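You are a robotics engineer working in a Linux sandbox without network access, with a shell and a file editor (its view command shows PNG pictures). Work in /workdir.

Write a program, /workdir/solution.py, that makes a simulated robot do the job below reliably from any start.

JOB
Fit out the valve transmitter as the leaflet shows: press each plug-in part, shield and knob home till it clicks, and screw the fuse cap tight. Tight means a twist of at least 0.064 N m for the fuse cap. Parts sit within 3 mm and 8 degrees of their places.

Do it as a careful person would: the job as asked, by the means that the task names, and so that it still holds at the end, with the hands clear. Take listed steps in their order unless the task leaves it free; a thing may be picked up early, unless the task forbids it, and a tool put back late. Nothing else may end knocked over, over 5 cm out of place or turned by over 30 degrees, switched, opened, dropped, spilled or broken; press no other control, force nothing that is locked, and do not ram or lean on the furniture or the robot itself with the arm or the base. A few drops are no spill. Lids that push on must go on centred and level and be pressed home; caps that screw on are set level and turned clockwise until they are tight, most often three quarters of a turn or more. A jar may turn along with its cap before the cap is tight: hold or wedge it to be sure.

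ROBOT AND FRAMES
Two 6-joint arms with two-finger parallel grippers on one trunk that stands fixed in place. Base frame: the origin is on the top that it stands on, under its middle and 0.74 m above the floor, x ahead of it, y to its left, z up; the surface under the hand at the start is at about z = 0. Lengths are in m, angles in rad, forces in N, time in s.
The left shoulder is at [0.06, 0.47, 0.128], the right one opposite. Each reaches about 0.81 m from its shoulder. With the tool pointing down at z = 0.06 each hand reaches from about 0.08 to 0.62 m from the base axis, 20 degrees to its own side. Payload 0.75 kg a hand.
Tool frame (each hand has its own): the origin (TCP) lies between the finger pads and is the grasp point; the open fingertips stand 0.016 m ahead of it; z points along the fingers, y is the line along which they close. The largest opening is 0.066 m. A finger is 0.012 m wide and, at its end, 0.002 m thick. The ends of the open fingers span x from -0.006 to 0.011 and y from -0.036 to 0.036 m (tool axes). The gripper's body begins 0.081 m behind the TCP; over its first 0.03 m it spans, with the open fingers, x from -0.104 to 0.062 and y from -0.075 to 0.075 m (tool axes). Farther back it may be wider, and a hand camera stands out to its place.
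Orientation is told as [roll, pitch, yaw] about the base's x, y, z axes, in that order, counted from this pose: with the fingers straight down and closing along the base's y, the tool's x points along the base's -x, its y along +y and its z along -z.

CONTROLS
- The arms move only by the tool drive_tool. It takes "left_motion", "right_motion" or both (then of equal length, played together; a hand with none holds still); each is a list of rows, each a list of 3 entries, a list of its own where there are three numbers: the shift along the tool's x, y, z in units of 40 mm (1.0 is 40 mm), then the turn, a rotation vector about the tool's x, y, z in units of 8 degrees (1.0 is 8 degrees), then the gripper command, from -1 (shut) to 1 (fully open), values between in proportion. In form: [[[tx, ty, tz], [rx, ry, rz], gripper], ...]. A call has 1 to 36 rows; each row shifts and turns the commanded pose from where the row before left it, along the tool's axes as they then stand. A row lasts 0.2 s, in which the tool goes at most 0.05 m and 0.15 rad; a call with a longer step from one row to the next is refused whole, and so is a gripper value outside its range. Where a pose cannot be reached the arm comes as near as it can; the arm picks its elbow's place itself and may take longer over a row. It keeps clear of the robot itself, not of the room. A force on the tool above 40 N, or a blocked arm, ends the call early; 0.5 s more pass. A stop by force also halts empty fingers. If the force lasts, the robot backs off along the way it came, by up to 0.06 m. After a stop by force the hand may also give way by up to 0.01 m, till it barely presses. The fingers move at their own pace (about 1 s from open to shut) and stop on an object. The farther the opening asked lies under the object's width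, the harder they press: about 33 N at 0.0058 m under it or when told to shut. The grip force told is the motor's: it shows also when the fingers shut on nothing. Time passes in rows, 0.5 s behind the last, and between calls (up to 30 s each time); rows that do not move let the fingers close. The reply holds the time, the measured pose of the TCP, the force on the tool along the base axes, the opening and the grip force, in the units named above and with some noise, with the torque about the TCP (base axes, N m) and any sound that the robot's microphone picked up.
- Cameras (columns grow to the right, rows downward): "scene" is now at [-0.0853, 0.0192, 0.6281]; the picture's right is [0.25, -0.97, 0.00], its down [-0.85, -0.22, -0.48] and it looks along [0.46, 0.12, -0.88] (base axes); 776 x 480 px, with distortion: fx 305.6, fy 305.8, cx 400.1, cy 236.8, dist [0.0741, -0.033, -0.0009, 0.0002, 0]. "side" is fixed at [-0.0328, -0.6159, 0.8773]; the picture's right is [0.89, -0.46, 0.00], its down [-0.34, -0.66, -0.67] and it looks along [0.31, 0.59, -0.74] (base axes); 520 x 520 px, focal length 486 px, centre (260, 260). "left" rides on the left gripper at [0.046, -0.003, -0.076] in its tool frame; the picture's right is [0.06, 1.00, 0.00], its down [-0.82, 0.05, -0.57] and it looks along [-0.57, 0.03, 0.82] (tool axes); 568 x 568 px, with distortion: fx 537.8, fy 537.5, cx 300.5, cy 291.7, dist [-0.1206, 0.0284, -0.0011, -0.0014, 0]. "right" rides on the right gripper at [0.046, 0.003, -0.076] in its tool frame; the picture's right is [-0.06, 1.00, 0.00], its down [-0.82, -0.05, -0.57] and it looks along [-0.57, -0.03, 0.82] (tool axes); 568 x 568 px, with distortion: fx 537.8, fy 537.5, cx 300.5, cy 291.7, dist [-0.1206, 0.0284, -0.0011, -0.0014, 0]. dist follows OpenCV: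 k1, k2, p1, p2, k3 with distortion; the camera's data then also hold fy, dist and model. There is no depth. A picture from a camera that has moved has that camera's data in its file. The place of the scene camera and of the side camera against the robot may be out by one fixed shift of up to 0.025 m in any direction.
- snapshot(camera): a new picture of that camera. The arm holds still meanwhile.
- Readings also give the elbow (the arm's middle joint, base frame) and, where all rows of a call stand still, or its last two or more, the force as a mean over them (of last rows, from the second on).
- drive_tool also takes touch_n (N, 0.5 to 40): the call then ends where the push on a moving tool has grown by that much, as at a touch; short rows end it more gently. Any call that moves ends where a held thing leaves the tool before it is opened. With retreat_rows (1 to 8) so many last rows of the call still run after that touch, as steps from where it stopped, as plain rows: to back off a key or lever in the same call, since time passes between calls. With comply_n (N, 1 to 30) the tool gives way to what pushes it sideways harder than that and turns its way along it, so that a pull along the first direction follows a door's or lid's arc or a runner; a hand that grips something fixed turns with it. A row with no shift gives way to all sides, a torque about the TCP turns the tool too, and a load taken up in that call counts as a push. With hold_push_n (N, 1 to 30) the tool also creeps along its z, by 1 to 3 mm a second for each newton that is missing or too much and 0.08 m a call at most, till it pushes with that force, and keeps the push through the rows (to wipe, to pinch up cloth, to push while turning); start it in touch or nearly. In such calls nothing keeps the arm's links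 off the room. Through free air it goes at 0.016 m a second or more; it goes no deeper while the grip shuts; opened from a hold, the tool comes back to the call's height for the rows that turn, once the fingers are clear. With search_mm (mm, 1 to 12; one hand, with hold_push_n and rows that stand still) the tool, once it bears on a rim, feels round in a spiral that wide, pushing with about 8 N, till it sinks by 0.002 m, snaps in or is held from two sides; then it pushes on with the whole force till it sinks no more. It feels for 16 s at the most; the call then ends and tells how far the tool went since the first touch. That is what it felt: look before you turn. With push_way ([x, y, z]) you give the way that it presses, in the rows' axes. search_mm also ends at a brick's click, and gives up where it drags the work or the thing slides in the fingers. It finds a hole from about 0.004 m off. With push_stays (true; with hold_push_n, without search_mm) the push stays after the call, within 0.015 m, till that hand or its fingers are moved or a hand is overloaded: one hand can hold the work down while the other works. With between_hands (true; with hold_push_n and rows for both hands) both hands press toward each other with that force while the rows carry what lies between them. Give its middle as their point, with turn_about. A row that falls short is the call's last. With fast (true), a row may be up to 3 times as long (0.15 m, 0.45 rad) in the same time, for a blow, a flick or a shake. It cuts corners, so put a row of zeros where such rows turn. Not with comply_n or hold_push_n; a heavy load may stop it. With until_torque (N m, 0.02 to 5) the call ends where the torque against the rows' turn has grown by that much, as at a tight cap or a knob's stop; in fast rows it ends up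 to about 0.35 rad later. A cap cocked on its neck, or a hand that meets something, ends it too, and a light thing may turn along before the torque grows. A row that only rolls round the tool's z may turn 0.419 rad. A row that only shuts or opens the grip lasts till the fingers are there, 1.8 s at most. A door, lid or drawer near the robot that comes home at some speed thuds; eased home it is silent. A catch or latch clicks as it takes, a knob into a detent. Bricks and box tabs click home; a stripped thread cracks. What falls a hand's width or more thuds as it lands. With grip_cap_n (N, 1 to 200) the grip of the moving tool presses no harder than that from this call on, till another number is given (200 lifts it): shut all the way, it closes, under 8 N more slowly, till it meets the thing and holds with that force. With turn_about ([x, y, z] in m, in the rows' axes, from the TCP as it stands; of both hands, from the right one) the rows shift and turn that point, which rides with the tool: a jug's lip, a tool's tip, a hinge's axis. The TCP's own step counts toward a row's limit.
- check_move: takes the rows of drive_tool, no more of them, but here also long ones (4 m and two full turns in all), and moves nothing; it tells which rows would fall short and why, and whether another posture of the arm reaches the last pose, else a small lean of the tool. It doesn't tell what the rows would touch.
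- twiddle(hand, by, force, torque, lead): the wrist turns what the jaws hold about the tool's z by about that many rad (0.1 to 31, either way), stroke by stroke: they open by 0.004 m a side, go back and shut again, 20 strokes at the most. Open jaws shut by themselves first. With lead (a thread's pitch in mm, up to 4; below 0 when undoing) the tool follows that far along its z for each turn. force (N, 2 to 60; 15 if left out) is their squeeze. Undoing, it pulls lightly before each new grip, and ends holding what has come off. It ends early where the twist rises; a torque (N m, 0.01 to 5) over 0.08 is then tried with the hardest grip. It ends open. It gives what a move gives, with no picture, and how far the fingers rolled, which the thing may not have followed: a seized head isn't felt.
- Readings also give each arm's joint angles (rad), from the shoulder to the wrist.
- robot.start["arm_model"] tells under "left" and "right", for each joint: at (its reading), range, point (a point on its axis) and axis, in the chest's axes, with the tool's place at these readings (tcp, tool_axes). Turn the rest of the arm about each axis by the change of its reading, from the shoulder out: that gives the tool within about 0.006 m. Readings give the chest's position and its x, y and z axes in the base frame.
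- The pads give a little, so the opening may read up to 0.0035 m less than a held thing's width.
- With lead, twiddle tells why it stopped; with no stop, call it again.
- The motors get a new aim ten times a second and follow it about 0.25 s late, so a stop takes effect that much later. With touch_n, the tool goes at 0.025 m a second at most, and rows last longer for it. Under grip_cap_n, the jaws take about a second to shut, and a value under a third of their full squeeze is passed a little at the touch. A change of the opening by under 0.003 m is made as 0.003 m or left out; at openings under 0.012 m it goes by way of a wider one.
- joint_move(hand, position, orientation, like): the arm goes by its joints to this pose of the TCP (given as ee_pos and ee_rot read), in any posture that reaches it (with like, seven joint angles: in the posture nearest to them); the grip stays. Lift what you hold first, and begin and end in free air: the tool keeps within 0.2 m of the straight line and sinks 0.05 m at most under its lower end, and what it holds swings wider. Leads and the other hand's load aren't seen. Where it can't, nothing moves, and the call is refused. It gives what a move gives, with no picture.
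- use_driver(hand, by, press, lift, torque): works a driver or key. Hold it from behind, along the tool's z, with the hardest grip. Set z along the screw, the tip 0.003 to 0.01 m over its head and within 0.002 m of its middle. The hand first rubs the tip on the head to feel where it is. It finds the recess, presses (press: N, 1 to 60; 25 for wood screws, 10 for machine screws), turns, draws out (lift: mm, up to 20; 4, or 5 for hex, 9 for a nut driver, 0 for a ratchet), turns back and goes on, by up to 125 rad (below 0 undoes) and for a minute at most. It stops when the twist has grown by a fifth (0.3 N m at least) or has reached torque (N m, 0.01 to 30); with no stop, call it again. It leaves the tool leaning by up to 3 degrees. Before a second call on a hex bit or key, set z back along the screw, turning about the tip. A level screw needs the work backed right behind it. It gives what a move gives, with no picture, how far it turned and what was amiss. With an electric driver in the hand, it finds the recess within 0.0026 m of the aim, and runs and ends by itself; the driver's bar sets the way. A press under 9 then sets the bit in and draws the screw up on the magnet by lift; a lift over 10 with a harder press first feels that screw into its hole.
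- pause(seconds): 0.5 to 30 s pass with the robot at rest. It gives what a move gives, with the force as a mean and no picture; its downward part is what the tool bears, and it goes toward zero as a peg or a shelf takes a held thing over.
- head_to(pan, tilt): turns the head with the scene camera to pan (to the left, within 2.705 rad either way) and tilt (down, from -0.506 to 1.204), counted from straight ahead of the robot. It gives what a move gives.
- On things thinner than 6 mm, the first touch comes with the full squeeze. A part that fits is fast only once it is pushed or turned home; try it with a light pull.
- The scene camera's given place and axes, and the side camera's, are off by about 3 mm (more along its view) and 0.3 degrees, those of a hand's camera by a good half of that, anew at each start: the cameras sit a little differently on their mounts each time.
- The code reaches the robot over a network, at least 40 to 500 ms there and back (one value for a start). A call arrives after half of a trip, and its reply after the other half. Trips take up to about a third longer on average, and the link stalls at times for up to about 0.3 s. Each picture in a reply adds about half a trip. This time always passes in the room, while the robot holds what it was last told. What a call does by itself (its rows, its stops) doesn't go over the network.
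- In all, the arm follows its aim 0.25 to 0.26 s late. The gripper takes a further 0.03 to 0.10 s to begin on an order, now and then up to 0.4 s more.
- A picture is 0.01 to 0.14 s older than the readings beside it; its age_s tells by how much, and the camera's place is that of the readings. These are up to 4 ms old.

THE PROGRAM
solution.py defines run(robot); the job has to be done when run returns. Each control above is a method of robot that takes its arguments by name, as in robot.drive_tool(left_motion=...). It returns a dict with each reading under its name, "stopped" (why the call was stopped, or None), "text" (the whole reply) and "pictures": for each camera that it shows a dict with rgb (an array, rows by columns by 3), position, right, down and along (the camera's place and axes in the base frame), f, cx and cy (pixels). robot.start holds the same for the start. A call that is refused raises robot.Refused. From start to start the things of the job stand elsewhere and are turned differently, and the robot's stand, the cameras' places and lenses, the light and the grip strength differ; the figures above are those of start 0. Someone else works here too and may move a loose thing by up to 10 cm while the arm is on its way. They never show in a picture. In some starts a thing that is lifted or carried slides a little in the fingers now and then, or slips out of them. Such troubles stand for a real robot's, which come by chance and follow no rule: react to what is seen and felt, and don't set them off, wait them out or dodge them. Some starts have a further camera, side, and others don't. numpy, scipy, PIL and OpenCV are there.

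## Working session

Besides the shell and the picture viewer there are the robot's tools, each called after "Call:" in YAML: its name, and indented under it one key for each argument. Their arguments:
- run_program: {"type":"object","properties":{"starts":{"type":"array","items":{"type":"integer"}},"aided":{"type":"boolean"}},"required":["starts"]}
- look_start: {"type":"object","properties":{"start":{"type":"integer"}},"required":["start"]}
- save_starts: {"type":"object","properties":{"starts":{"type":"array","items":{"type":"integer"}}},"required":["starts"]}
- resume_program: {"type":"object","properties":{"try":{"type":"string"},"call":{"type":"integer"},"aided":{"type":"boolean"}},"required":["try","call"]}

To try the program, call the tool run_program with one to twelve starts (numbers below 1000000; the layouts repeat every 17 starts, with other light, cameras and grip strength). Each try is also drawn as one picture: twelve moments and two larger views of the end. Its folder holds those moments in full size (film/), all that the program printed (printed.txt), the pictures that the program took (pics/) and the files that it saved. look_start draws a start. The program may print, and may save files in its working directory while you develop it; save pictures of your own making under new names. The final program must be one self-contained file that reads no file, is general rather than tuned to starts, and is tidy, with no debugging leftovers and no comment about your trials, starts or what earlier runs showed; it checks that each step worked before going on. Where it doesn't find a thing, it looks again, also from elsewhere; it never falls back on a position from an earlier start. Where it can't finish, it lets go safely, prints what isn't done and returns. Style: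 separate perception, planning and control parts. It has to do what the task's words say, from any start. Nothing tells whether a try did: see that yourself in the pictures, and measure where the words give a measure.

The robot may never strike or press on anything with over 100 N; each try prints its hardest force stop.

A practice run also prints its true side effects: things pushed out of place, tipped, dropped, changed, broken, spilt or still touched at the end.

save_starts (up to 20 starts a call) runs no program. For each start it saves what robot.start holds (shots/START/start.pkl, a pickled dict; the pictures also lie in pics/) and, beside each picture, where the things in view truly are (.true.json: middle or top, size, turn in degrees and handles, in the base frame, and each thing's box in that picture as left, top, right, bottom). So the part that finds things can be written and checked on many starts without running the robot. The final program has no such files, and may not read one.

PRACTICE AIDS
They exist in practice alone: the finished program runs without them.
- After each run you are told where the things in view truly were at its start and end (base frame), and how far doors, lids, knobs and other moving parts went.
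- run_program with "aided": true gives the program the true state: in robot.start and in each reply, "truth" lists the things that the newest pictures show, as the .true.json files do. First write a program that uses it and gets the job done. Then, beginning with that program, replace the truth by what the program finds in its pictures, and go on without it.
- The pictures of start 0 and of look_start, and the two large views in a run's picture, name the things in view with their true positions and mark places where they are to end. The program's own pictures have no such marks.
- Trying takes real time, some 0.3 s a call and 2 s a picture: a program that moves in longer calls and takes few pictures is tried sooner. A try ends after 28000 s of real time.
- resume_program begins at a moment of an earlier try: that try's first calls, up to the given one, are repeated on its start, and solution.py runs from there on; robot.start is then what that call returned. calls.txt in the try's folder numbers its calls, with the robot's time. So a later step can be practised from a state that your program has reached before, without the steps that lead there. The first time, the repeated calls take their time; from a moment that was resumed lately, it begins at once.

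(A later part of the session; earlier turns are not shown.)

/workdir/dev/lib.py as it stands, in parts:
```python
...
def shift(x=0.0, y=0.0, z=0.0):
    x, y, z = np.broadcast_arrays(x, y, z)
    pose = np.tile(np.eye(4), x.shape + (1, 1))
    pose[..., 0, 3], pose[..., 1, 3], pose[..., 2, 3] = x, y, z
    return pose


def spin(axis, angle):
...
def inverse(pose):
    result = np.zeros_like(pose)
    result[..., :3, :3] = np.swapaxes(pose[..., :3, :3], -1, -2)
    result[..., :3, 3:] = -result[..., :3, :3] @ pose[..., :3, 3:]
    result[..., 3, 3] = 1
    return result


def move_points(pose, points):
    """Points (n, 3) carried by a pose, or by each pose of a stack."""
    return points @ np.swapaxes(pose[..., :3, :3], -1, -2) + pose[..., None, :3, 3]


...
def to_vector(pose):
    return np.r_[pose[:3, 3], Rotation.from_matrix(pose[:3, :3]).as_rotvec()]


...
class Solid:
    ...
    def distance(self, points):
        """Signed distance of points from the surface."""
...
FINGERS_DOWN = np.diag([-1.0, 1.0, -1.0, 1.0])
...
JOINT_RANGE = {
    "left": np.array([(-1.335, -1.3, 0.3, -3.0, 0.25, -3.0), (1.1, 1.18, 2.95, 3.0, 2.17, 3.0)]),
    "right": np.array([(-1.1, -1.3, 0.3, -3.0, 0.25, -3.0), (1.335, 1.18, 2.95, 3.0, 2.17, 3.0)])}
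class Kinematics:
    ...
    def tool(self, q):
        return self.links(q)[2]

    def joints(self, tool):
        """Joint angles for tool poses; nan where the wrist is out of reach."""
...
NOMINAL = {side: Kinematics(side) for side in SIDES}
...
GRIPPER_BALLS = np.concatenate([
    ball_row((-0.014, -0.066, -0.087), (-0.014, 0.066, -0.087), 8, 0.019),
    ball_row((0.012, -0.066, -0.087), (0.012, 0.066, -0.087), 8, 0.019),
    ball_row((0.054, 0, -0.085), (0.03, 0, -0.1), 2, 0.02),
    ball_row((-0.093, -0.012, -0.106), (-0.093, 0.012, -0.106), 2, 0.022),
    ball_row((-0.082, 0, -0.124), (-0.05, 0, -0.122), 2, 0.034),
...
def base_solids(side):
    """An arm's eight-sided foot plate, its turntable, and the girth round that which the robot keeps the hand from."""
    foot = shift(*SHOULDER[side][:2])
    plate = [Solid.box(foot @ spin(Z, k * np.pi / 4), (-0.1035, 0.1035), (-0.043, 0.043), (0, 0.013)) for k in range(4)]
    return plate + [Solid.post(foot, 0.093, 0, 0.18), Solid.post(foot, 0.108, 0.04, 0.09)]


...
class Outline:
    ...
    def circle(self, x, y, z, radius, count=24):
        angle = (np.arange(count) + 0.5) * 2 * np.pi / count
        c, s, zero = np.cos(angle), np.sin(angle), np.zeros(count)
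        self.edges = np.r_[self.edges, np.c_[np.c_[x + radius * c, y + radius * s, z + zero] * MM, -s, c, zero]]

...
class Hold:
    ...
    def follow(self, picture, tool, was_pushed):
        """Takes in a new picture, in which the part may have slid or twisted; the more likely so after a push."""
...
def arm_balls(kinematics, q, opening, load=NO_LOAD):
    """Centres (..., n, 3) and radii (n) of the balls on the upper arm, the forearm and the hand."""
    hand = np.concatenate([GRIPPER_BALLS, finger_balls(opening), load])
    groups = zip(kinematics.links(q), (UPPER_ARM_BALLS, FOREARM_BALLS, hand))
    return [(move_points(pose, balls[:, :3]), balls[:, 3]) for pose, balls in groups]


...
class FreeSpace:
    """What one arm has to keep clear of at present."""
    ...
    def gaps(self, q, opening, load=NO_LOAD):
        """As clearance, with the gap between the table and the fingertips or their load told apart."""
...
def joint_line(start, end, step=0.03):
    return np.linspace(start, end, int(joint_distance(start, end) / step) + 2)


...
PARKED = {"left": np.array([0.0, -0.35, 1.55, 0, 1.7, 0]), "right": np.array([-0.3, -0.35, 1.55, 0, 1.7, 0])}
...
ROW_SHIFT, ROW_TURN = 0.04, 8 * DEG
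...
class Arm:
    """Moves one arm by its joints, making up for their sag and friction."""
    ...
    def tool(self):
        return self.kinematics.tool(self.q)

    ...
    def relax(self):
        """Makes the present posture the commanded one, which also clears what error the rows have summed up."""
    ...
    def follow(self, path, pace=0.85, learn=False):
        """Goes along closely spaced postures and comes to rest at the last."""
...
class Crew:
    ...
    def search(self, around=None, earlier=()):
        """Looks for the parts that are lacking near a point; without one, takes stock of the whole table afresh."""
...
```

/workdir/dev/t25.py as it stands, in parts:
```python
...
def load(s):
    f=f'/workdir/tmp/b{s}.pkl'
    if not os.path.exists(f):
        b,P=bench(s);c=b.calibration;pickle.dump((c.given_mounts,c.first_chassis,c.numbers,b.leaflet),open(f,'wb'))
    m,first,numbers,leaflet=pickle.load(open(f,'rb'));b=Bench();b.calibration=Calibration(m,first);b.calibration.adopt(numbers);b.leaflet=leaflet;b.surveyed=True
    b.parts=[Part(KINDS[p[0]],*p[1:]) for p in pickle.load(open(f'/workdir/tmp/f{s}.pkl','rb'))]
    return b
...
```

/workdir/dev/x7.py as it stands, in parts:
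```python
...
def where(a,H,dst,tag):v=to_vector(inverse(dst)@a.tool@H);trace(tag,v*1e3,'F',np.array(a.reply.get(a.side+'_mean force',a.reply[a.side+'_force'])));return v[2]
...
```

```bash
cd /workdir/dev && cat build.py && cat > x13.py <<'E'
import pickle
def run(robot):
    side='left';arm=Arm(robot,side);K=NOMINAL[side];rng=np.random.default_rng(0)
    arm.relax()
    q0=np.array([-0.29,-0.05,2.0,0,1.3,0]);arm.follow(joint_line(arm.q,q0));arm.relax()
    out=[];n=0
    while len(out)<900:
        r=rng.uniform(0.10,0.19);b=rng.uniform(-1.6,0.3);z=rng.uniform(0.008,0.10)
        T=shift(0.06+r*np.cos(b),0.47+r*np.sin(b),z)@spin(Z,rng.uniform(-np.pi,np.pi))@spin(Y,rng.uniform(-1.1,1.1))@spin(X,rng.normal()*0.15)@FINGERS_DOWN
        q=K.joints(T)
        if np.isnan(q).any() or (q<JOINT_RANGE[side][0]+.03).any() or (q>JOINT_RANGE[side][1]-.03).any():continue
        op=rng.choice([0.02,0.042,0.066])
        c,rad=arm_balls(K,q,op)[2];g=min((s.distance(c)-rad).min() for s in base_solids(side)[4:])
        if g<-0.012 or g>0.02:continue
        step=to_vector(inverse(arm.aim)@T)
        R=robot.check_move(left_motion=[[(step[:3]/ROW_SHIFT).tolist(),(step[3:]/ROW_TURN).tolist(),float(2*op/0.066-1)]])
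        out.append((q,op,g,R['text']))
        if n<3:print(list(R),R['text'][:600]);n+=1
    pickle.dump(out,open('q.pkl','wb'))
E
cd .. && python dev/build.py dev/x13.py
```

```text
import glob,sys,ast
TRACE='''

import time as _time
_OUT=[]
def trace(*a):
    if not _OUT:_OUT.append(open("out.txt","a"))
    with np.printoptions(precision=1,suppress=True,linewidth=250):print(*[round(float(x),3) if isinstance(x,(float,np.floating)) else x for x in a],file=_OUT[0],flush=True)
'''
def source():
    return ''.join(open(f).read() for f in sorted(glob.glob('/workdir/src/[a-z]_*.py')))
def strip(s):
    lines=s.split('\n');drop=set()
    for n in ast.walk(ast.parse(s)):
        if isinstance(n,ast.Expr) and isinstance(n.value,ast.Call) and getattr(n.value.func,'id','')=='trace':drop|=set(range(n.lineno-1,n.end_lineno))
    return '\n'.join(l for i,l in enumerate(lines) if i not in drop)
if __name__=='__main__':
    s=source()
    open('/workdir/dev/lib.py','w').write(s+'\n\nVERBOSE=[]\ndef trace(*a):\n    if VERBOSE:\n        with np.printoptions(precision=1,suppress=True,linewidth=250):print(*[round(float(x),3) if isinstance(x,(float,np.floating)) else x for x in a])\n')
    if len(sys.argv)>1:
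        open('/workdir/solution.py','w').write(strip(s) if sys.argv[1]=='final' else s+TRACE+'\n\n'+open(sys.argv[1]).read())
```

Call:
run_program:
  starts: [31]
  aided: true

```text
start 31: the program ran to its end; ended at 324 s after 903 calls; force stops 0; side effects: none; picture: runs/036_start31/film.png
truly, at the start (base frame, m): anode cooler middle [0.431, 0.145, 0.009], turned -90.0 degrees; anode cooler middle [0.177, 0.433, 0.009], turned -83.0 degrees; cartridge fuse middle [0.379, -0.247, 0.019], turned -33.0 degrees; output valve middle [0.438, 0.372, 0.018], turned 3.0 degrees; output valve middle [0.294, 0.496, 0.018], turned -132.0 degrees; tank coil middle [0.509, 0.259, 0.015], turned -136.0 degrees; antenna relay middle [0.127, 0.203, 0.014], turned 170.0 degrees; small valve middle [0.449, 0.001, 0.01], turned -56.0 degrees; valve shield middle [0.391, -0.483, 0.016], turned -152.0 degrees; small valve middle [0.084, -0.07, 0.01], turned 27.0 degrees; valve shield middle [0.445, -0.078, 0.016], turned 85.0 degrees; small valve middle [0.495, -0.366, 0.01], turned -175.0 degrees; valve shield middle [0.411, -0.394, 0.016], turned 124.0 degrees; red crystal middle [0.237, -0.437, 0.005], turned -72.0 degrees; yellow crystal middle [0.309, -0.387, 0.005], turned 127.0 degrees; blue crystal middle [0.247, -0.39, 0.005], turned -106.0 degrees
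truly, at the end (base frame, m): anode cooler middle [0.431, 0.145, 0.009], turned -90.0 degrees; anode cooler middle [0.177, 0.433, 0.009], turned -83.0 degrees; cartridge fuse middle [0.379, -0.247, 0.019], turned -33.0 degrees; output valve middle [0.438, 0.372, 0.018], turned 3.0 degrees; output valve middle [0.294, 0.496, 0.018], turned -132.0 degrees; tank coil middle [0.509, 0.259, 0.015], turned -136.0 degrees; antenna relay middle [0.127, 0.203, 0.014], turned 170.0 degrees; small valve middle [0.449, 0.001, 0.01], turned -56.0 degrees; valve shield middle [0.391, -0.483, 0.016], turned -152.0 degrees; small valve middle [0.084, -0.07, 0.01], turned 27.0 degrees; valve shield middle [0.445, -0.078, 0.016], turned 85.0 degrees; small valve middle [0.495, -0.366, 0.01], turned -175.0 degrees; valve shield middle [0.411, -0.394, 0.016], turned 124.0 degrees; red crystal middle [0.237, -0.437, 0.005], turned -72.0 degrees; yellow crystal middle [0.309, -0.387, 0.005], turned 127.0 degrees; blue crystal middle [0.247, -0.39, 0.005], turned -106.0 degrees
['stopped', 'text', 'left hand would fall short', 'truth', 'pictures'] left hand would fall short: row 1 (row 1: the arm would meet the robot's body; short by 0.035 m and 0.262 rad; no clear posture reaches the last pose from here; it does with the tool turned by [0.209, 0.157, -0.017] rad about the base axes)
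['stopped', 'text', 'every row is in reach', 'truth', 'pictures'] every row is in reach
['stopped', 'text', 'every row is in reach', 'truth', 'pictures'] every row is in reach
```

```bash
cd /workdir/dev && cat > t44.py <<'E'
from lib import *
import pickle,collections
np.set_printoptions(precision=3,suppress=True,linewidth=200)
D=pickle.load(open('/workdir/runs/036_start31/q.pkl','rb'))
print(collections.Counter(re.sub(r'[-\d.]+','#',t)[:170] for *_,t in D).most_common(8))
K=NOMINAL['left']
ok=np.array([t.startswith('every') for *_,t in D]);hard=np.array(['no clear posture' in t for *_,t in D])
g=np.array([d[2] for d in D])*1e3
for lo in range(-12,20,4):
    k=(g>=lo)&(g<lo+4);print(lo,k.sum(),ok[k].mean().round(2),(~hard[k]).mean().round(2))
for name,ops in (('own',None),('full',0.066),):
  # free envelope: least radius seen in reachable poses per height, for fingers / body
  for grp in ('finger','body'):
    P=[]
    for (q,op,_,t),o in zip(D,ok):
        if not o:continue
        c,r=arm_balls(K,q,ops or op)[2];n=len(GRIPPER_BALLS)
        c,r=(c[n:],r[n:]) if grp=='finger' else (c[:n],r[:n])
        P.append(np.c_[np.hypot(c[:,0]-.06,c[:,1]-.47)-r,c[:,2]])
    P=np.concatenate(P)*1e3
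    print(name,grp,[(z,round(P[(P[:,1]>=z)&(P[:,1]<z+10),0].min())) for z in range(0,200,10) if ((P[:,1]>=z)&(P[:,1]<z+10)).any()])
E
OMP_NUM_THREADS=1 python t44.py
```

```text
[('every row is in reach', 496), ("left hand would fall short: row # (row #: the arm would meet the robot's body; short by # m and # rad; no clear posture reaches the last pose from here; it does with the ", 214), ("left hand would fall short: row # (row #: the arm would meet the robot's body; short by # m and # rad; no clear posture reaches the last pose from here)", 153), ('left hand would fall short: row # (row #: joint # at its end (# is at the shoulder); short by # m and # rad; another posture of the arm reaches the last pose)', 19), ('left hand would fall short: row # (row #: joint # at its end (# is at the shoulder); short by # m and # rad; no clear posture reaches the last pose from here; it does wit', 10), ("left hand would fall short: row # (row #: the arm would meet the robot's body; short by # m and # rad; another posture of the arm reaches the last pose)", 7), ('left hand would fall short: row # (row #: joint # at its end (# is at the shoulder); short by # m and # rad; no clear posture reaches the last pose from here)', 1)]
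-12 143 0.27 0.29
-8 161 0.32 0.34
-4 125 0.42 0.45
0 107 0.61 0.64
4 108 0.73 0.74
8 73 0.67 0.73
12 84 0.88 0.9
16 99 0.89 0.94
own finger [(0, 99), (10, 95), (20, 106), (30, 106), (40, 108), (50, 110), (60, 110), (70, 108), (80, 96), (90, 83), (100, 83), (110, 84), (120, 84), (130, 84), (140, 86), (150, 83), (160, 87), (170, 92)]
own body [(0, 214), (10, 190), (20, 188), (30, 176), (40, 133), (50, 136), (60, 107), (70, 104), (80, 101), (90, 93), (100, 81), (110, 81), (120, 84), (130, 82), (140, 82), (150, 81), (160, 82), (170, 83), (180, 69), (190, 30)]
full finger [(0, 99), (10, 95), (20, 103), (30, 103), (40, 109), (50, 107), (60, 110), (70, 106), (80, 96), (90, 83), (100, 83), (110, 84), (120, 84), (130, 84), (140, 83), (150, 83), (160, 87), (170, 86), (180, 117)]
full body [(0, 214), (10, 190), (20, 188), (30, 176), (40, 133), (50, 136), (60, 107), (70, 104), (80, 101), (90, 93), (100, 81), (110, 81), (120, 84), (130, 82), (140, 82), (150, 81), (160, 82), (170, 83), (180, 69), (190, 30)]
```

```bash
cd /workdir/dev && cat > t45.py <<'E'
from lib import *
import pickle,collections
np.set_printoptions(precision=2,suppress=True,linewidth=200)
D=pickle.load(open('/workdir/runs/036_start31/q.pkl','rb'))
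K=NOMINAL['left']
sp=FreeSpace(K,np.zeros(6),-1,[],PARKED['right'])
rows=[]
for q,op,g,t in D:
    if 'joint' in t or 'another posture' in t:continue
    ok=t.startswith('every');G=[sp.gaps(q[None],o)[0,0]*1e3 for o in (op,0.066,0.0)]
    m=re.search(r'short by ([\d.]+) m and ([\d.]+)',t)
    rows.append((ok,G,q,op,m and m.groups()))
ok=np.array([r[0] for r in rows]);G=np.array([r[1] for r in rows])
for j in range(3):
  print([(lo,int(k.sum()),float(ok[k].mean().round(2))) for lo in range(-8,20,2) for k in [(G[:,j]>=lo)&(G[:,j]<lo+2)] if k.any()])
for o,g,q,op,m in rows:
    if not o and g[0]>2:
        c,r=arm_balls(K,q,op)[2];rad=np.hypot(c[:,0]-.06,c[:,1]-.47)-r;i=rad.argmin();T=K.tool(q)
        print(np.array(g),op,q,m,'ball',i,(rad[i]*1e3).round(),(c[i,2]*1e3).round(),'tcp',(np.hypot(T[0,3]-.06,T[1,3]-.47)*1e3).round(),(T[2,3]*1e3).round())
E
OMP_NUM_THREADS=1 python t45.py
```

```text
[(-8, 86, 0.22), (-6, 82, 0.4), (-4, 61, 0.43), (-2, 53, 0.53), (0, 42, 0.6), (2, 58, 0.67), (4, 54, 0.8), (6, 51, 0.69), (8, 36, 0.67), (10, 35, 0.77), (12, 40, 0.9), (14, 43, 0.91), (16, 49, 0.98), (18, 40, 0.9)]
[(-8, 95, 0.2), (-6, 73, 0.42), (-4, 71, 0.39), (-2, 55, 0.56), (0, 48, 0.54), (2, 57, 0.81), (4, 52, 0.9), (6, 41, 0.93), (8, 32, 0.94), (10, 28, 1.0), (12, 40, 1.0), (14, 33, 1.0), (16, 38, 1.0), (18, 21, 1.0)]
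[(-8, 57, 0.26), (-6, 72, 0.5), (-4, 53, 0.47), (-2, 54, 0.5), (0, 44, 0.5), (2, 58, 0.57), (4, 52, 0.71), (6, 44, 0.68), (8, 37, 0.59), (10, 44, 0.66), (12, 33, 0.67), (14, 49, 0.76), (16, 51, 0.71), (18, 38, 0.84)]
[ 9.66 -4.63  9.66] 0.02 [-1.21  0.33  2.46  0.48  1.36  0.13] ('0.023', '0.175') ball 8 118.0 61.0 tcp 142.0 11.0
[  2.26 -17.21  11.11] 0.02 [-0.83  0.11  2.43 -0.36  1.55 -0.25] ('0.076', '0.244') ball 36 110.0 66.0 tcp 130.0 64.0
[ 6.11 -6.31  6.11] 0.02 [-0.74 -0.1   2.58  0.1   1.05 -2.37] ('0.033', '0.297') ball 7 102.0 112.0 tcp 142.0 12.0
[11.85 -7.76 20.67] 0.02 [-0.53  0.04  2.41  0.34  1.53 -2.7 ] ('0.011', '0.157') ball 34 120.0 65.0 tcp 138.0 68.0
[15.09 -4.95 20.88] 0.02 [-0.67 -0.13  2.44  0.34  1.5   0.49] ('0.011', '0.07') ball 8 114.0 160.0 tcp 143.0 83.0
[9.97 9.54 9.97] 0.042 [-0.77 -0.17  2.6  -0.02  0.93  2.39] ('0.008', '0.087') ball 18 103.0 133.0 tcp 162.0 13.0
[11.39 -0.46 17.5 ] 0.02 [ 0.47  0.13  2.35 -0.21  1.55  2.9 ] ('0.017', '0.175') ball 25 119.0 53.0 tcp 139.0 57.0
[ 5.62  2.97 12.92] 0.042 [-0.42  0.04  2.33 -0.08  1.56 -0.31] ('0.005', '0.017') ball 30 114.0 70.0 tcp 139.0 70.0
[ 4.92 -7.15  4.92] 0.02 [-0.39 -0.17  2.57 -0.14  1.1  -0.83] ('0.018', '0.07') ball 15 98.0 125.0 tcp 145.0 27.0
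[ 9.67 -3.58  9.67] 0.02 [-0.79  0.01  2.51  0.55  1.46  0.35] ('0.005', '0.035') ball 8 103.0 126.0 tcp 153.0 67.0
[7.56 1.56 7.56] 0.042 [-1.18 -0.28  2.51  0.27  1.29  0.67] ('0.009', '0.07') ball 8 101.0 158.0 tcp 152.0 70.0
[ 5.82 -9.51 14.15] 0.02 [ 0.29  0.15  2.44 -0.34  1.44 -0.17] ('0.017', '0.105') ball 36 114.0 40.0 tcp 134.0 40.0
[ 7.21 -3.46 14.77] 0.042 [-0.57  0.05  2.48  0.49  1.43  0.39] ('0.005', '0.035') ball 8 109.0 122.0 tcp 150.0 57.0
[2.13 2.13 2.13] 0.042 [ 0.58 -0.24  2.63 -0.38  0.96  1.58] ('0.011', '0.035') ball 8 95.0 121.0 tcp 171.0 27.0
[ 8.56 -1.97 14.21] 0.02 [-0.84 -0.01  2.42  0.2   1.44 -2.96] ('0.021', '0.279') ball 19 108.0 197.0 tcp 135.0 57.0
[ 5.   -0.52  5.  ] 0.042 [-0.49 -0.32  2.5  -0.3   1.36 -0.61] ('0.015', '0.052') ball 15 98.0 168.0 tcp 148.0 83.0
[13.04 -0.69 13.04] 0.02 [-0.84 -0.09  2.5   0.31  1.25 -2.44] ('0.013', '0.122') ball 7 106.0 132.0 tcp 151.0 41.0
[ 6.67 -3.63  7.14] 0.042 [-0.38  0.06  2.51  0.51  1.38  0.3 ] ('0.009', '0.052') ball 8 108.0 108.0 tcp 152.0 47.0
[10.5  -2.84 10.5 ] 0.02 [-0.31 -0.1   2.5   0.44  1.38 -2.68] ('0.009', '0.105') ball 7 103.0 137.0 tcp 151.0 63.0
[4.37 1.18 4.37] 0.02 [ 0.49 -0.15  2.61 -0.26  0.96 -1.79] ('0.015', '0.192') ball 7 97.0 114.0 tcp 159.0 12.0
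[ 8.99  3.91 10.65] 0.042 [ 0.31 -0.43  2.6  -0.12  1.09 -0.52] ('0.005', '0.035') ball 15 104.0 145.0 tcp 154.0 58.0
[  8.91 -10.57   9.3 ] 0.02 [-0.54  0.05  2.51  0.5   1.44 -2.89] ('0.013', '0.175') ball 7 103.0 116.0 tcp 144.0 57.0
[10.83 -7.72 16.18] 0.02 [-0.84 -0.16  2.46 -0.31  1.47  2.68] ('0.052', '0.611') ball 0 109.0 160.0 tcp 138.0 79.0
[ 2.75 -0.35  2.75] 0.042 [-0.46 -0.24  2.58 -0.37  1.12  2.54] ('0.013', '0.157') ball 0 96.0 128.0 tcp 163.0 45.0
[ 9.04 -7.36 16.82] 0.02 [-0.17  0.27  2.34 -0.31  1.6  -0.19] ('0.02', '0.105') ball 30 117.0 54.0 tcp 138.0 52.0
[8.55 8.55 5.14] 0.066 [-0.26  0.01  2.45  0.01  1.36  0.02] ('0.005', '0.017') ball 27 114.0 33.0 tcp 128.0 38.0
[ 2.62 -5.66  2.62] 0.02 [ 0.29 -0.18  2.6  -0.29  1.05  2.54] ('0.014', '0.14') ball 0 96.0 112.0 tcp 152.0 24.0
[ 3.68 -8.37 10.62] 0.02 [-0.3   0.13  2.46  0.32  1.39  0.12] ('0.018', '0.07') ball 33 110.0 32.0 tcp 131.0 34.0
[ 7.64 -1.31 16.16] 0.042 [-0.33  0.15  2.35 -0.35  1.65  2.94] ('0.02', '0.279') ball 25 116.0 72.0 tcp 143.0 76.0
[19.93  1.66 24.12] 0.02 [-0.24  0.22  2.35 -0.35  1.56  2.84] ('0.012', '0.175') ball 25 128.0 49.0 tcp 147.0 51.0
[ 7.72  7.72 20.94] 0.066 [-0.75  0.28  2.3  -0.19  1.52 -0.16] ('0.01', '0.035') ball 30 113.0 34.0 tcp 145.0 33.0
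[17.7  -2.64 22.16] 0.02 [ 0.21 -0.    2.45 -0.47  1.57 -0.3 ] ('0.011', '0.087') ball 15 115.0 139.0 tcp 147.0 83.0
[11.19  4.5  24.63] 0.042 [-0.65 -0.16  2.41 -0.13  1.42 -0.51] ('0.008', '0.017') ball 30 119.0 69.0 tcp 147.0 73.0
[2.12 0.94 2.12] 0.042 [-0.53 -0.38  2.62  0.25  1.1   0.18] ('0.006', '0.017') ball 16 95.0 145.0 tcp 149.0 51.0
[ 5.2  -2.96 15.84] 0.042 [-0.28  0.02  2.5   0.27  1.25  0.41] ('0.009', '0.035') ball 33 111.0 24.0 tcp 140.0 25.0
[ 3.19  3.19 24.9 ] 0.066 [-1.13  0.09  2.42  0.43  1.53 -2.89] ('0.012', '0.14') ball 34 111.0 61.0 tcp 149.0 66.0
[14.96  2.44 21.56] 0.02 [-0.72  0.12  2.43  0.29  1.36  0.18] ('0.011', '0.07') ball 27 120.0 27.0 tcp 142.0 31.0
[13.76 -4.88 16.66] 0.02 [-0.7   0.08  2.47 -0.44  1.45 -0.23] ('0.051', '0.157') ball 15 118.0 111.0 tcp 143.0 53.0
[15.74  2.82 15.74] 0.02 [-0.25 -0.21  2.51 -0.25  1.24 -0.61] ('0.006', '0.035') ball 15 109.0 143.0 tcp 153.0 55.0
[3.02 3.02 3.02] 0.066 [-1.04 -0.03  2.52  0.32  1.21 -2.95] ('0.029', '0.314') ball 19 96.0 166.0 tcp 147.0 27.0
[ 3.08 -4.88  3.08] 0.02 [ 0.54  0.06  2.54 -0.65  1.51 -0.11] ('0.004', '0.035') ball 15 99.0 110.0 tcp 159.0 74.0
[3.06 3.06 3.06] 0.042 [-0.42 -0.33  2.55 -0.37  1.22  2.8 ] ('0.003', '0.052') ball 18 87.0 199.0 tcp 160.0 69.0
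[19.15  0.58 25.98] 0.02 [-0.91 -0.01  2.39  0.32  1.53 -2.74] ('0.011', '0.14') ball 34 127.0 71.0 tcp 146.0 75.0
[ 6.21 -2.9  23.44] 0.042 [-0.77  0.28  2.4  -0.38  1.44 -0.26] ('0.057', '0.192') ball 36 112.0 30.0 tcp 141.0 27.0
[ 7.04 -2.29 12.23] 0.02 [-0.01  0.09  2.32  0.17  1.65 -2.89] ('0.004', '0.052') ball 28 115.0 74.0 tcp 135.0 78.0
[ 8.24 -2.18 12.4 ] 0.042 [-0.94  0.22  2.45  0.42  1.31 -2.79] ('0.017', '0.175') ball 70 119.0 35.0 tcp 148.0 14.0
[2.72 2.72 2.72] 0.042 [-0.4  -0.3   2.61 -0.22  0.97 -0.83] ('0.01', '0.052') ball 15 96.0 123.0 tcp 168.0 36.0
[ 7.67  6.8  11.91] 0.042 [-0.47 -0.05  2.46  0.08  1.32  0.12] ('0.006', '0.017') ball 27 115.0 36.0 tcp 136.0 43.0
[ 6.04 -4.59 12.59] 0.02 [-0.95  0.18  2.3  -0.25  1.73 -0.18] ('0.035', '0.14') ball 30 114.0 86.0 tcp 136.0 84.0
[3.6  1.27 3.6 ] 0.02 [-1.08 -0.32  2.62 -0.02  0.97  2.26] ('0.026', '0.314') ball 0 97.0 127.0 tcp 162.0 34.0
[ 9.44 -0.8  16.1 ] 0.02 [-0.52  0.22  2.39  0.21  1.43 -2.9 ] ('0.023', '0.297') ball 28 112.0 23.0 tcp 131.0 28.0
[ 4.26  4.26 10.98] 0.066 [-0.45 -0.23  2.56 -0.13  1.05 -0.84] ('0.006', '0.035') ball 15 104.0 129.0 tcp 161.0 34.0
[ 4.44 -1.93 17.57] 0.042 [-0.28  0.11  2.35 -0.24  1.57  2.92] ('0.017', '0.262') ball 25 112.0 59.0 tcp 139.0 64.0
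[ 5.17 -1.03 11.04] 0.042 [ 0.2  -0.24  2.52 -0.29  1.33 -0.07] ('0.004', '0.017') ball 16 104.0 164.0 tcp 139.0 65.0
[ 2.37 -3.38 10.98] 0.042 [-0.02 -0.32  2.55 -0.12  1.21 -0.56] ('0.005', '0.035') ball 15 104.0 149.0 tcp 141.0 58.0
[2.81 1.62 4.29] 0.02 [-0.48  0.06  2.44 -0.02  1.36 -0.17] ('0.008', '0.017') ball 30 105.0 30.0 tcp 125.0 34.0
[10.5  -1.58 10.5 ] 0.02 [-0.19 -0.25  2.57 -0.37  1.18 -0.35] ('0.009', '0.035') ball 15 103.0 126.0 tcp 156.0 51.0
[18.27  1.13 26.23] 0.02 [-0.03  0.03  2.37 -0.27  1.53  2.68] ('0.007', '0.105') ball 25 126.0 64.0 tcp 145.0 69.0
[ 8.49 -2.48 14.3 ] 0.02 [-0.14  0.05  2.4  -0.19  1.45  2.91] ('0.01', '0.14') ball 25 116.0 44.0 tcp 135.0 51.0
[ 7.38 -9.87 12.69] 0.02 [ 0.42  0.06  2.49 -0.36  1.35 -0.23] ('0.015', '0.105') ball 48 115.0 40.0 tcp 135.0 37.0
[15.55 -3.65 19.19] 0.02 [-0.35 -0.18  2.45 -0.37  1.54  2.82] ('0.018', '0.227') ball 18 102.0 234.0 tcp 141.0 94.0
[7.98 2.07 7.98] 0.02 [ 0.44 -0.11  2.55 -0.41  1.15  2.72] ('0.007', '0.07') ball 0 106.0 111.0 tcp 161.0 33.0
[ 6.54 -9.3  14.03] 0.02 [-0.65  0.13  2.4   0.34  1.56  0.02] ('0.016', '0.087') ball 27 115.0 60.0 tcp 136.0 62.0
[19.8   4.92 19.8 ] 0.02 [ 0.84  0.01  2.48 -0.51  1.4   2.79] ('0.008', '0.07') ball 0 113.0 124.0 tcp 161.0 59.0
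[  2.44 -15.34  10.7 ] 0.02 [-0.32  0.06  2.42 -0.32  1.57  2.9 ] ('0.039', '0.541') ball 25 110.0 67.0 tcp 129.0 72.0
[ 3.82 -3.97 18.82] 0.042 [-0.78 -0.13  2.47 -0.1   1.32  2.42] ('0.029', '0.367') ball 25 112.0 47.0 tcp 138.0 51.0
[ 6.1  -2.37  6.1 ] 0.02 [-1.05 -0.26  2.6  -0.06  1.03  2.35] ('0.036', '0.454') ball 0 99.0 126.0 tcp 152.0 30.0
[ 2.28 -7.48 17.2 ] 0.042 [-0.78  0.08  2.43 -0.47  1.65  2.85] ('0.034', '0.367') ball 67 109.0 105.0 tcp 139.0 89.0
[13.39  3.69 31.02] 0.042 [-0.1   0.17  2.33 -0.38  1.66 -0.26] ('0.008', '0.052') ball 36 121.0 79.0 tcp 151.0 76.0
[10.06 -8.67 19.09] 0.02 [-0.21 -0.08  2.43  0.33  1.55 -2.64] ('0.021', '0.262') ball 7 114.0 163.0 tcp 136.0 85.0
[ 6.18 -7.87 13.13] 0.02 [-0.03 -0.    2.42 -0.26  1.48 -0.17] ('0.014', '0.07') ball 30 114.0 58.0 tcp 136.0 62.0
[3.22 1.16 3.22] 0.02 [-0.89 -0.18  2.57  0.49  1.2   0.56] ('0.006', '0.052') ball 8 96.0 127.0 tcp 166.0 50.0
[  5.86 -12.44   6.06] 0.02 [-0.71  0.02  2.53 -0.34  1.27  2.66] ('0.058', '0.628') ball 0 103.0 111.0 tcp 135.0 28.0
[13.52  0.16 13.52] 0.02 [-1.25 -0.12  2.52  0.37  1.23 -2.66] ('0.019', '0.157') ball 7 107.0 126.0 tcp 156.0 44.0
[10.17  5.97 19.89] 0.042 [ 0.41 -0.04  2.41 -0.16  1.41 -0.22] ('0.005', '0.035') ball 30 118.0 51.0 tcp 144.0 57.0
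[ 8.03  4.46 16.39] 0.042 [-0.81  0.18  2.37  0.1   1.42  0.31] ('0.013', '0.07') ball 27 110.0 29.0 tcp 136.0 28.0
[ 6.54  6.54 10.92] 0.066 [-0.71  0.26  2.29 -0.06  1.58 -0.17] ('0.005', '0.017') ball 30 115.0 47.0 tcp 138.0 43.0
[ 4.24 -3.28 11.52] 0.042 [-0.38 -0.04  2.53  0.27  1.2  -2.73] ('0.02', '0.244') ball 19 106.0 165.0 tcp 141.0 25.0
[ 3.88 -6.21 22.28] 0.042 [-0.68  0.18  2.4  -0.36  1.49 -0.34] ('0.046', '0.157') ball 36 112.0 50.0 tcp 141.0 46.0
```

```bash
cd /workdir/dev && cat > t46.py <<'E'
from lib import *
import pickle
from scipy.optimize import minimize
np.set_printoptions(precision=1,suppress=True,linewidth=200)
D=[d for d in pickle.load(open('/workdir/runs/036_start31/q.pkl','rb')) if 'joint' not in d[3] and 'another posture' not in d[3]]
K=NOMINAL['left'];Q=np.array([d[0] for d in D]);ok=np.array([d[3].startswith('every') for d in D]);T=shift(-.06,-.47,0)@K.tool(Q)
# hand: few spheres; base: two capsules on the axis
def gap(p):
    p=p*1e-3
    B=np.array([(p[0],s*p[1],p[2],p[3]) for s in(1,-1)]+[(p[4],s*p[5],p[6],p[7]) for s in(1,-1)]+[(p[8],s*p[9],p[10],p[11]) for s in(1,-1)]+[(p[12],0,p[13],p[14]),(p[15],0,p[16],p[17])])
    c=move_points(T,B[:,:3]);r=np.hypot(c[...,0],c[...,1]);z=c[...,2]
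    d1=np.hypot(r-p[18],z-p[19])-p[20];d2=np.hypot(r,np.maximum(z-p[21],0))-0.083
    return (np.minimum(d1,d2)-B[:,3]).min(1)*1e3
p0=np.array([3,35,0,15, 0,42,-40,25, 0,60,-87,25, 54,-85,20, -80,-120,35, 60,50,50,190.])
best=None
for k in range(5):
    rng=np.random.default_rng(k)
    f=lambda p:np.logaddexp(0,-np.where(ok,1,-1)*gap(p)/1.0).sum()+((p-p0)**2).sum()/800
    r=minimize(f,p0+rng.normal(size=len(p0))*5,method='BFGS',options=dict(maxiter=150,eps=.05));g=gap(r.x);print(round(r.fun,1),r.x,((g>0)!=ok).sum(),g[~ok].max(),g[ok].min())
E
OMP_NUM_THREADS=1 python t46.py
```

```text
242.1 [   2.7   29.1   -0.7    6.2    0.5   38.5  -50.1   20.7    0.3   47.   -87.8   19.    41.1  -85.5   12.2  -64.1 -134.1    1.    77.4   60.4   46.6  187.2] 81 8.928786006931475 -7.214853163121264
242.9 [   2.7   29.    -0.8    7.7    0.5   37.7  -50.5   22.8    1.7   51.6  -91.1   17.1   44.6  -90.1   10.6  -60.4 -131.2    6.1   77.4   60.6   45.1  178.5] 82 8.934622586413004 -7.273930050808133
241.8 [   2.7   29.    -0.7    8.     0.5   38.5  -50.    22.3   -0.6   51.6  -87.8   16.3   42.2  -81.5   10.9  -61.9 -133.6    6.8   77.6   60.6   44.6  178.1] 85 8.951905050001866 -7.2573094315884505
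242.5 [   2.7   28.9   -0.8    7.     0.5   38.5  -50.    21.2   -7.7   59.4  -88.5    8.8   45.   -85.8   10.   -60.2 -127.    -1.2   77.4   60.6   45.9  190.3] 82 8.921242068158623 -7.325828070937029
221.8 [   3.8   28.2    0.6    3.5   -1.8   36.9  -39.5   16.2   12.    48.5  -88.6   20.2   43.6  -81.     5.9  -60.8 -134.2   16.    79.1   61.3   46.7  163. ] 79 6.741897170672052 -7.431927873361684
```

```bash
cd /workdir/dev && cat > t46.py <<'E'
from lib import *
import pickle
D=[d for d in pickle.load(open('/workdir/runs/036_start31/q.pkl','rb')) if 'joint' not in d[3] and 'another posture' not in d[3]]
K=NOMINAL['left'];Q=np.array([d[0] for d in D]);ok=np.array([d[3].startswith('every') for d in D])
c,r=arm_balls(K,Q,0.066)[2];c=c-(.06,.47,0)
rad=np.hypot(c[...,0],c[...,1]);surf=c.copy();surf[...,:2]*=((rad-r)/rad)[...,None]
im=np.full((1000,1500,3),255,'u1')
for k,(lo,hi) in enumerate(((.02,.045),(.045,.08),(.095,.17))):
  for row,rot in enumerate((0,1)):
    P=move_points(spin(Z,-Q[:,0]*rot),surf) if 0 else np.einsum('nij,nkj->nki',spin(Z,-Q[:,0]*rot)[:,:3,:3],surf)
    o=np.array([k*500+130,row*500+110]);cv2.circle(im,tuple(o),275,(200,200,200),1)
    m=(P[...,2]>lo)&(P[...,2]<hi)&(rad-r<0.135)
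    for p in P[m&ok[:,None]]:cv2.circle(im,tuple((o+p[:2]*(2500,-2500)).astype(int)),1,(0,130,0),-1)
cv2.imwrite('../tmp/a.png',im)
E
OMP_NUM_THREADS=1 python t46.py
```

```text
(no output)
```

View /workdir/tmp/a.png

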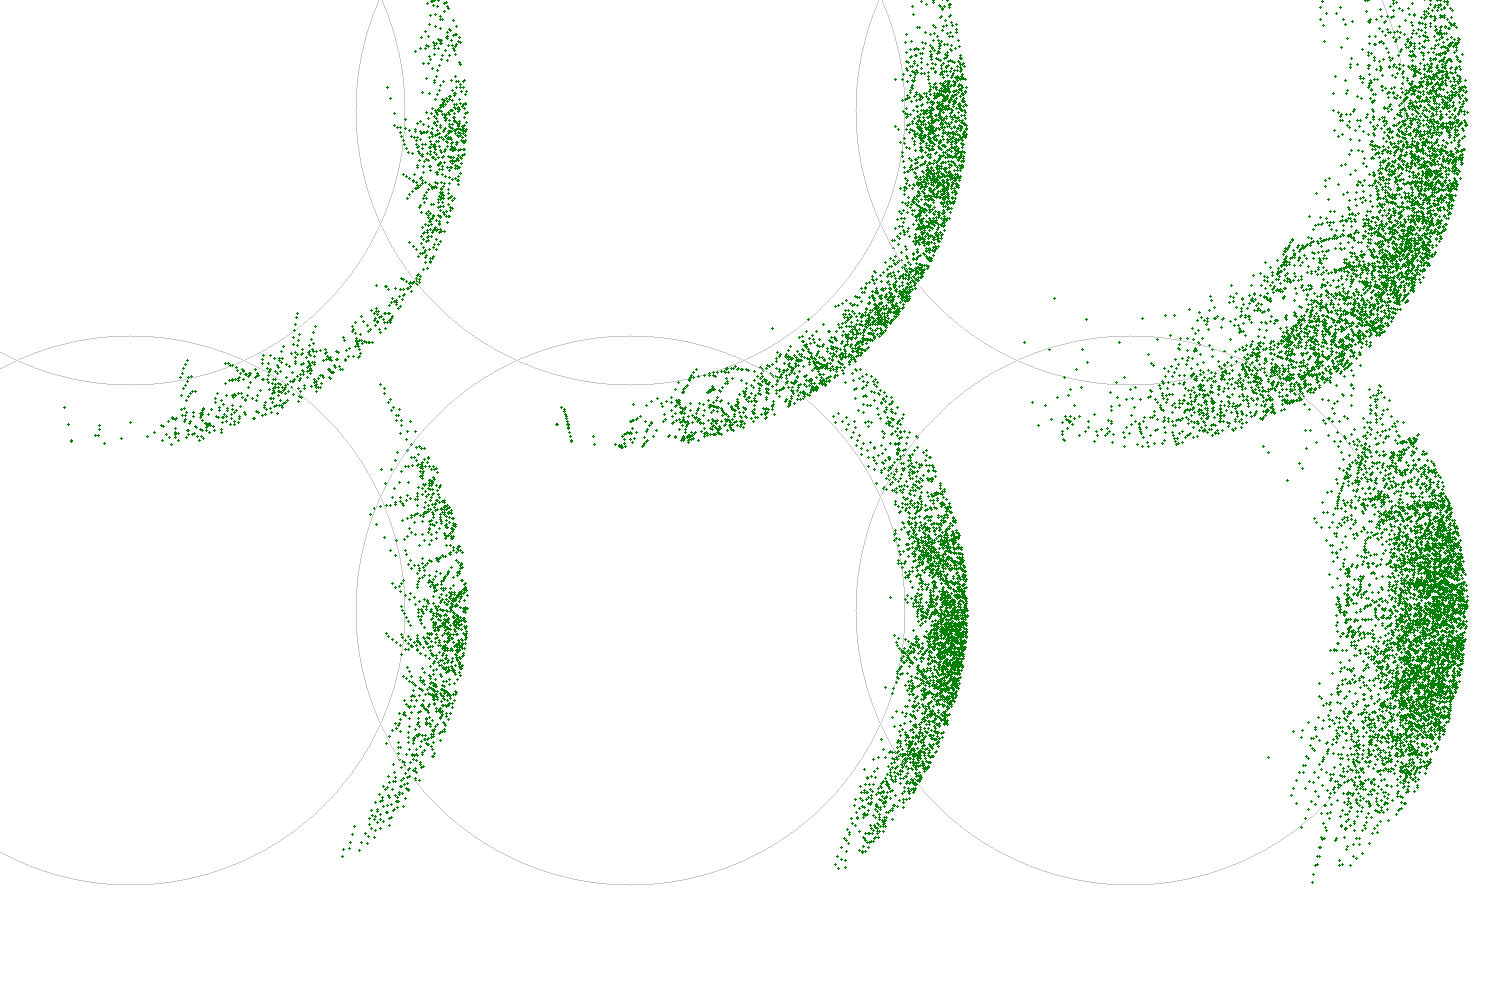

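```bash
cd /workdir/dev && cat > t46.py <<'E'
from lib import *
import pickle
from scipy.optimize import minimize
np.set_printoptions(precision=1,suppress=True,linewidth=200)
D=[d for d in pickle.load(open('/workdir/runs/036_start31/q.pkl','rb')) if 'joint' not in d[3] and 'another posture' not in d[3]]
K=NOMINAL['left'];Q=np.array([d[0] for d in D]);ok=np.array([d[3].startswith('every') for d in D])
for mode in ('full','own'):
    A=[arm_balls(K,q,0.066 if mode=='full' else d[1])[2] for q,d in zip(Q,D)];c=(np.array([a[0] for a in A])-(.06,.47,0))*1e3;r=A[0][1]*1e3
    w=np.einsum('nij,nkj->nki',spin(Z,-Q[:,0])[:,:3,:3],c);n=len(GRIPPER_BALLS)
    def box(P,a,b,zc,h):return np.linalg.norm(np.maximum(np.abs(P-(0,0,zc))-np.abs((a,b,h)),0),axis=-1)
    def gap(p):
        rr=r+np.where(np.arange(len(r))<n,p[10],0)
        return (np.minimum(box(c,*p[:4])-p[4],box(w,*p[5:9])-p[9])-rr).min(1)
    p0=np.array([50,50,45,10,58, 40,40,130,30,45,-3.])
    f=lambda p:np.logaddexp(0,-np.where(ok,1,-1)*gap(p)/1.0).sum()+((p-p0)**2).sum()/1500
    R=minimize(f,p0,method='BFGS',options=dict(maxiter=100,eps=.05));g=gap(R.x);print(mode,round(R.fun,1),R.x,((g>0)!=ok).sum(),np.sort(g[~ok])[-8:],np.sort(g[ok])[:8])
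E
OMP_NUM_THREADS=1 python t46.py; grep -n "class Solid" -A45 ../src/a_geometry.py
```

```text
full 196.6 [ 37.1  26.7  57.4  -0.   72.5  42.4  26.1 120.   20.6  36.2  -8.8] 46 [ 2.5  2.7  2.8  3.1  4.5  4.8  4.9 10.5] [-19.9 -16.3 -13.6 -11.9  -9.4  -6.3  -5.1  -4.6]
own 672.6 [ 35.7  26.8  58.   -0.   78.6  83.6  -0.3 133.1  33.1  17.  -12.8] 141 [10.4 11.1 11.2 11.3 12.3 12.7 13.1 17.4] [-25.7 -22.1 -17.6 -13.2 -10.1  -8.1  -7.7  -6.6]
98:class Solid:
99-    """A box, or a cylinder round its own z axis, that the arms keep clear of."""
100-
101-    def __init__(self, pose, half, is_round=False):
102-        self.pose, self.half, self.is_round = pose, np.array(half, float), is_round
103-        self.extent = np.abs(pose[:3, :3]) @ self.half
104-
105-    @classmethod
106-    def box(cls, frame, xs, ys, zs):
107-        bounds = np.array([xs, ys, zs])
108-        return cls(frame @ shift(*bounds.mean(1)), np.abs(bounds[:, 1] - bounds[:, 0]) / 2)
109-
110-    @classmethod
111-    def post(cls, frame, radius, bottom, top):
112-        return cls(frame @ shift(z=(bottom + top) / 2), (radius, radius, (top - bottom) / 2), True)
113-
114-    def distance(self, points):
115-        """Signed distance of points from the surface."""
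116-        local = np.abs((points - self.pose[:3, 3]) @ self.pose[:3, :3])
117-        if self.is_round:
118-            beyond = np.stack([np.hypot(local[..., 0], local[..., 1]), local[..., 2]], -1) - self.half[1:]
119-        else:
120-            beyond = local - self.half
121-        return np.linalg.norm(np.maximum(beyond, 0), axis=-1) + np.minimum(beyond.max(-1), 0)
```

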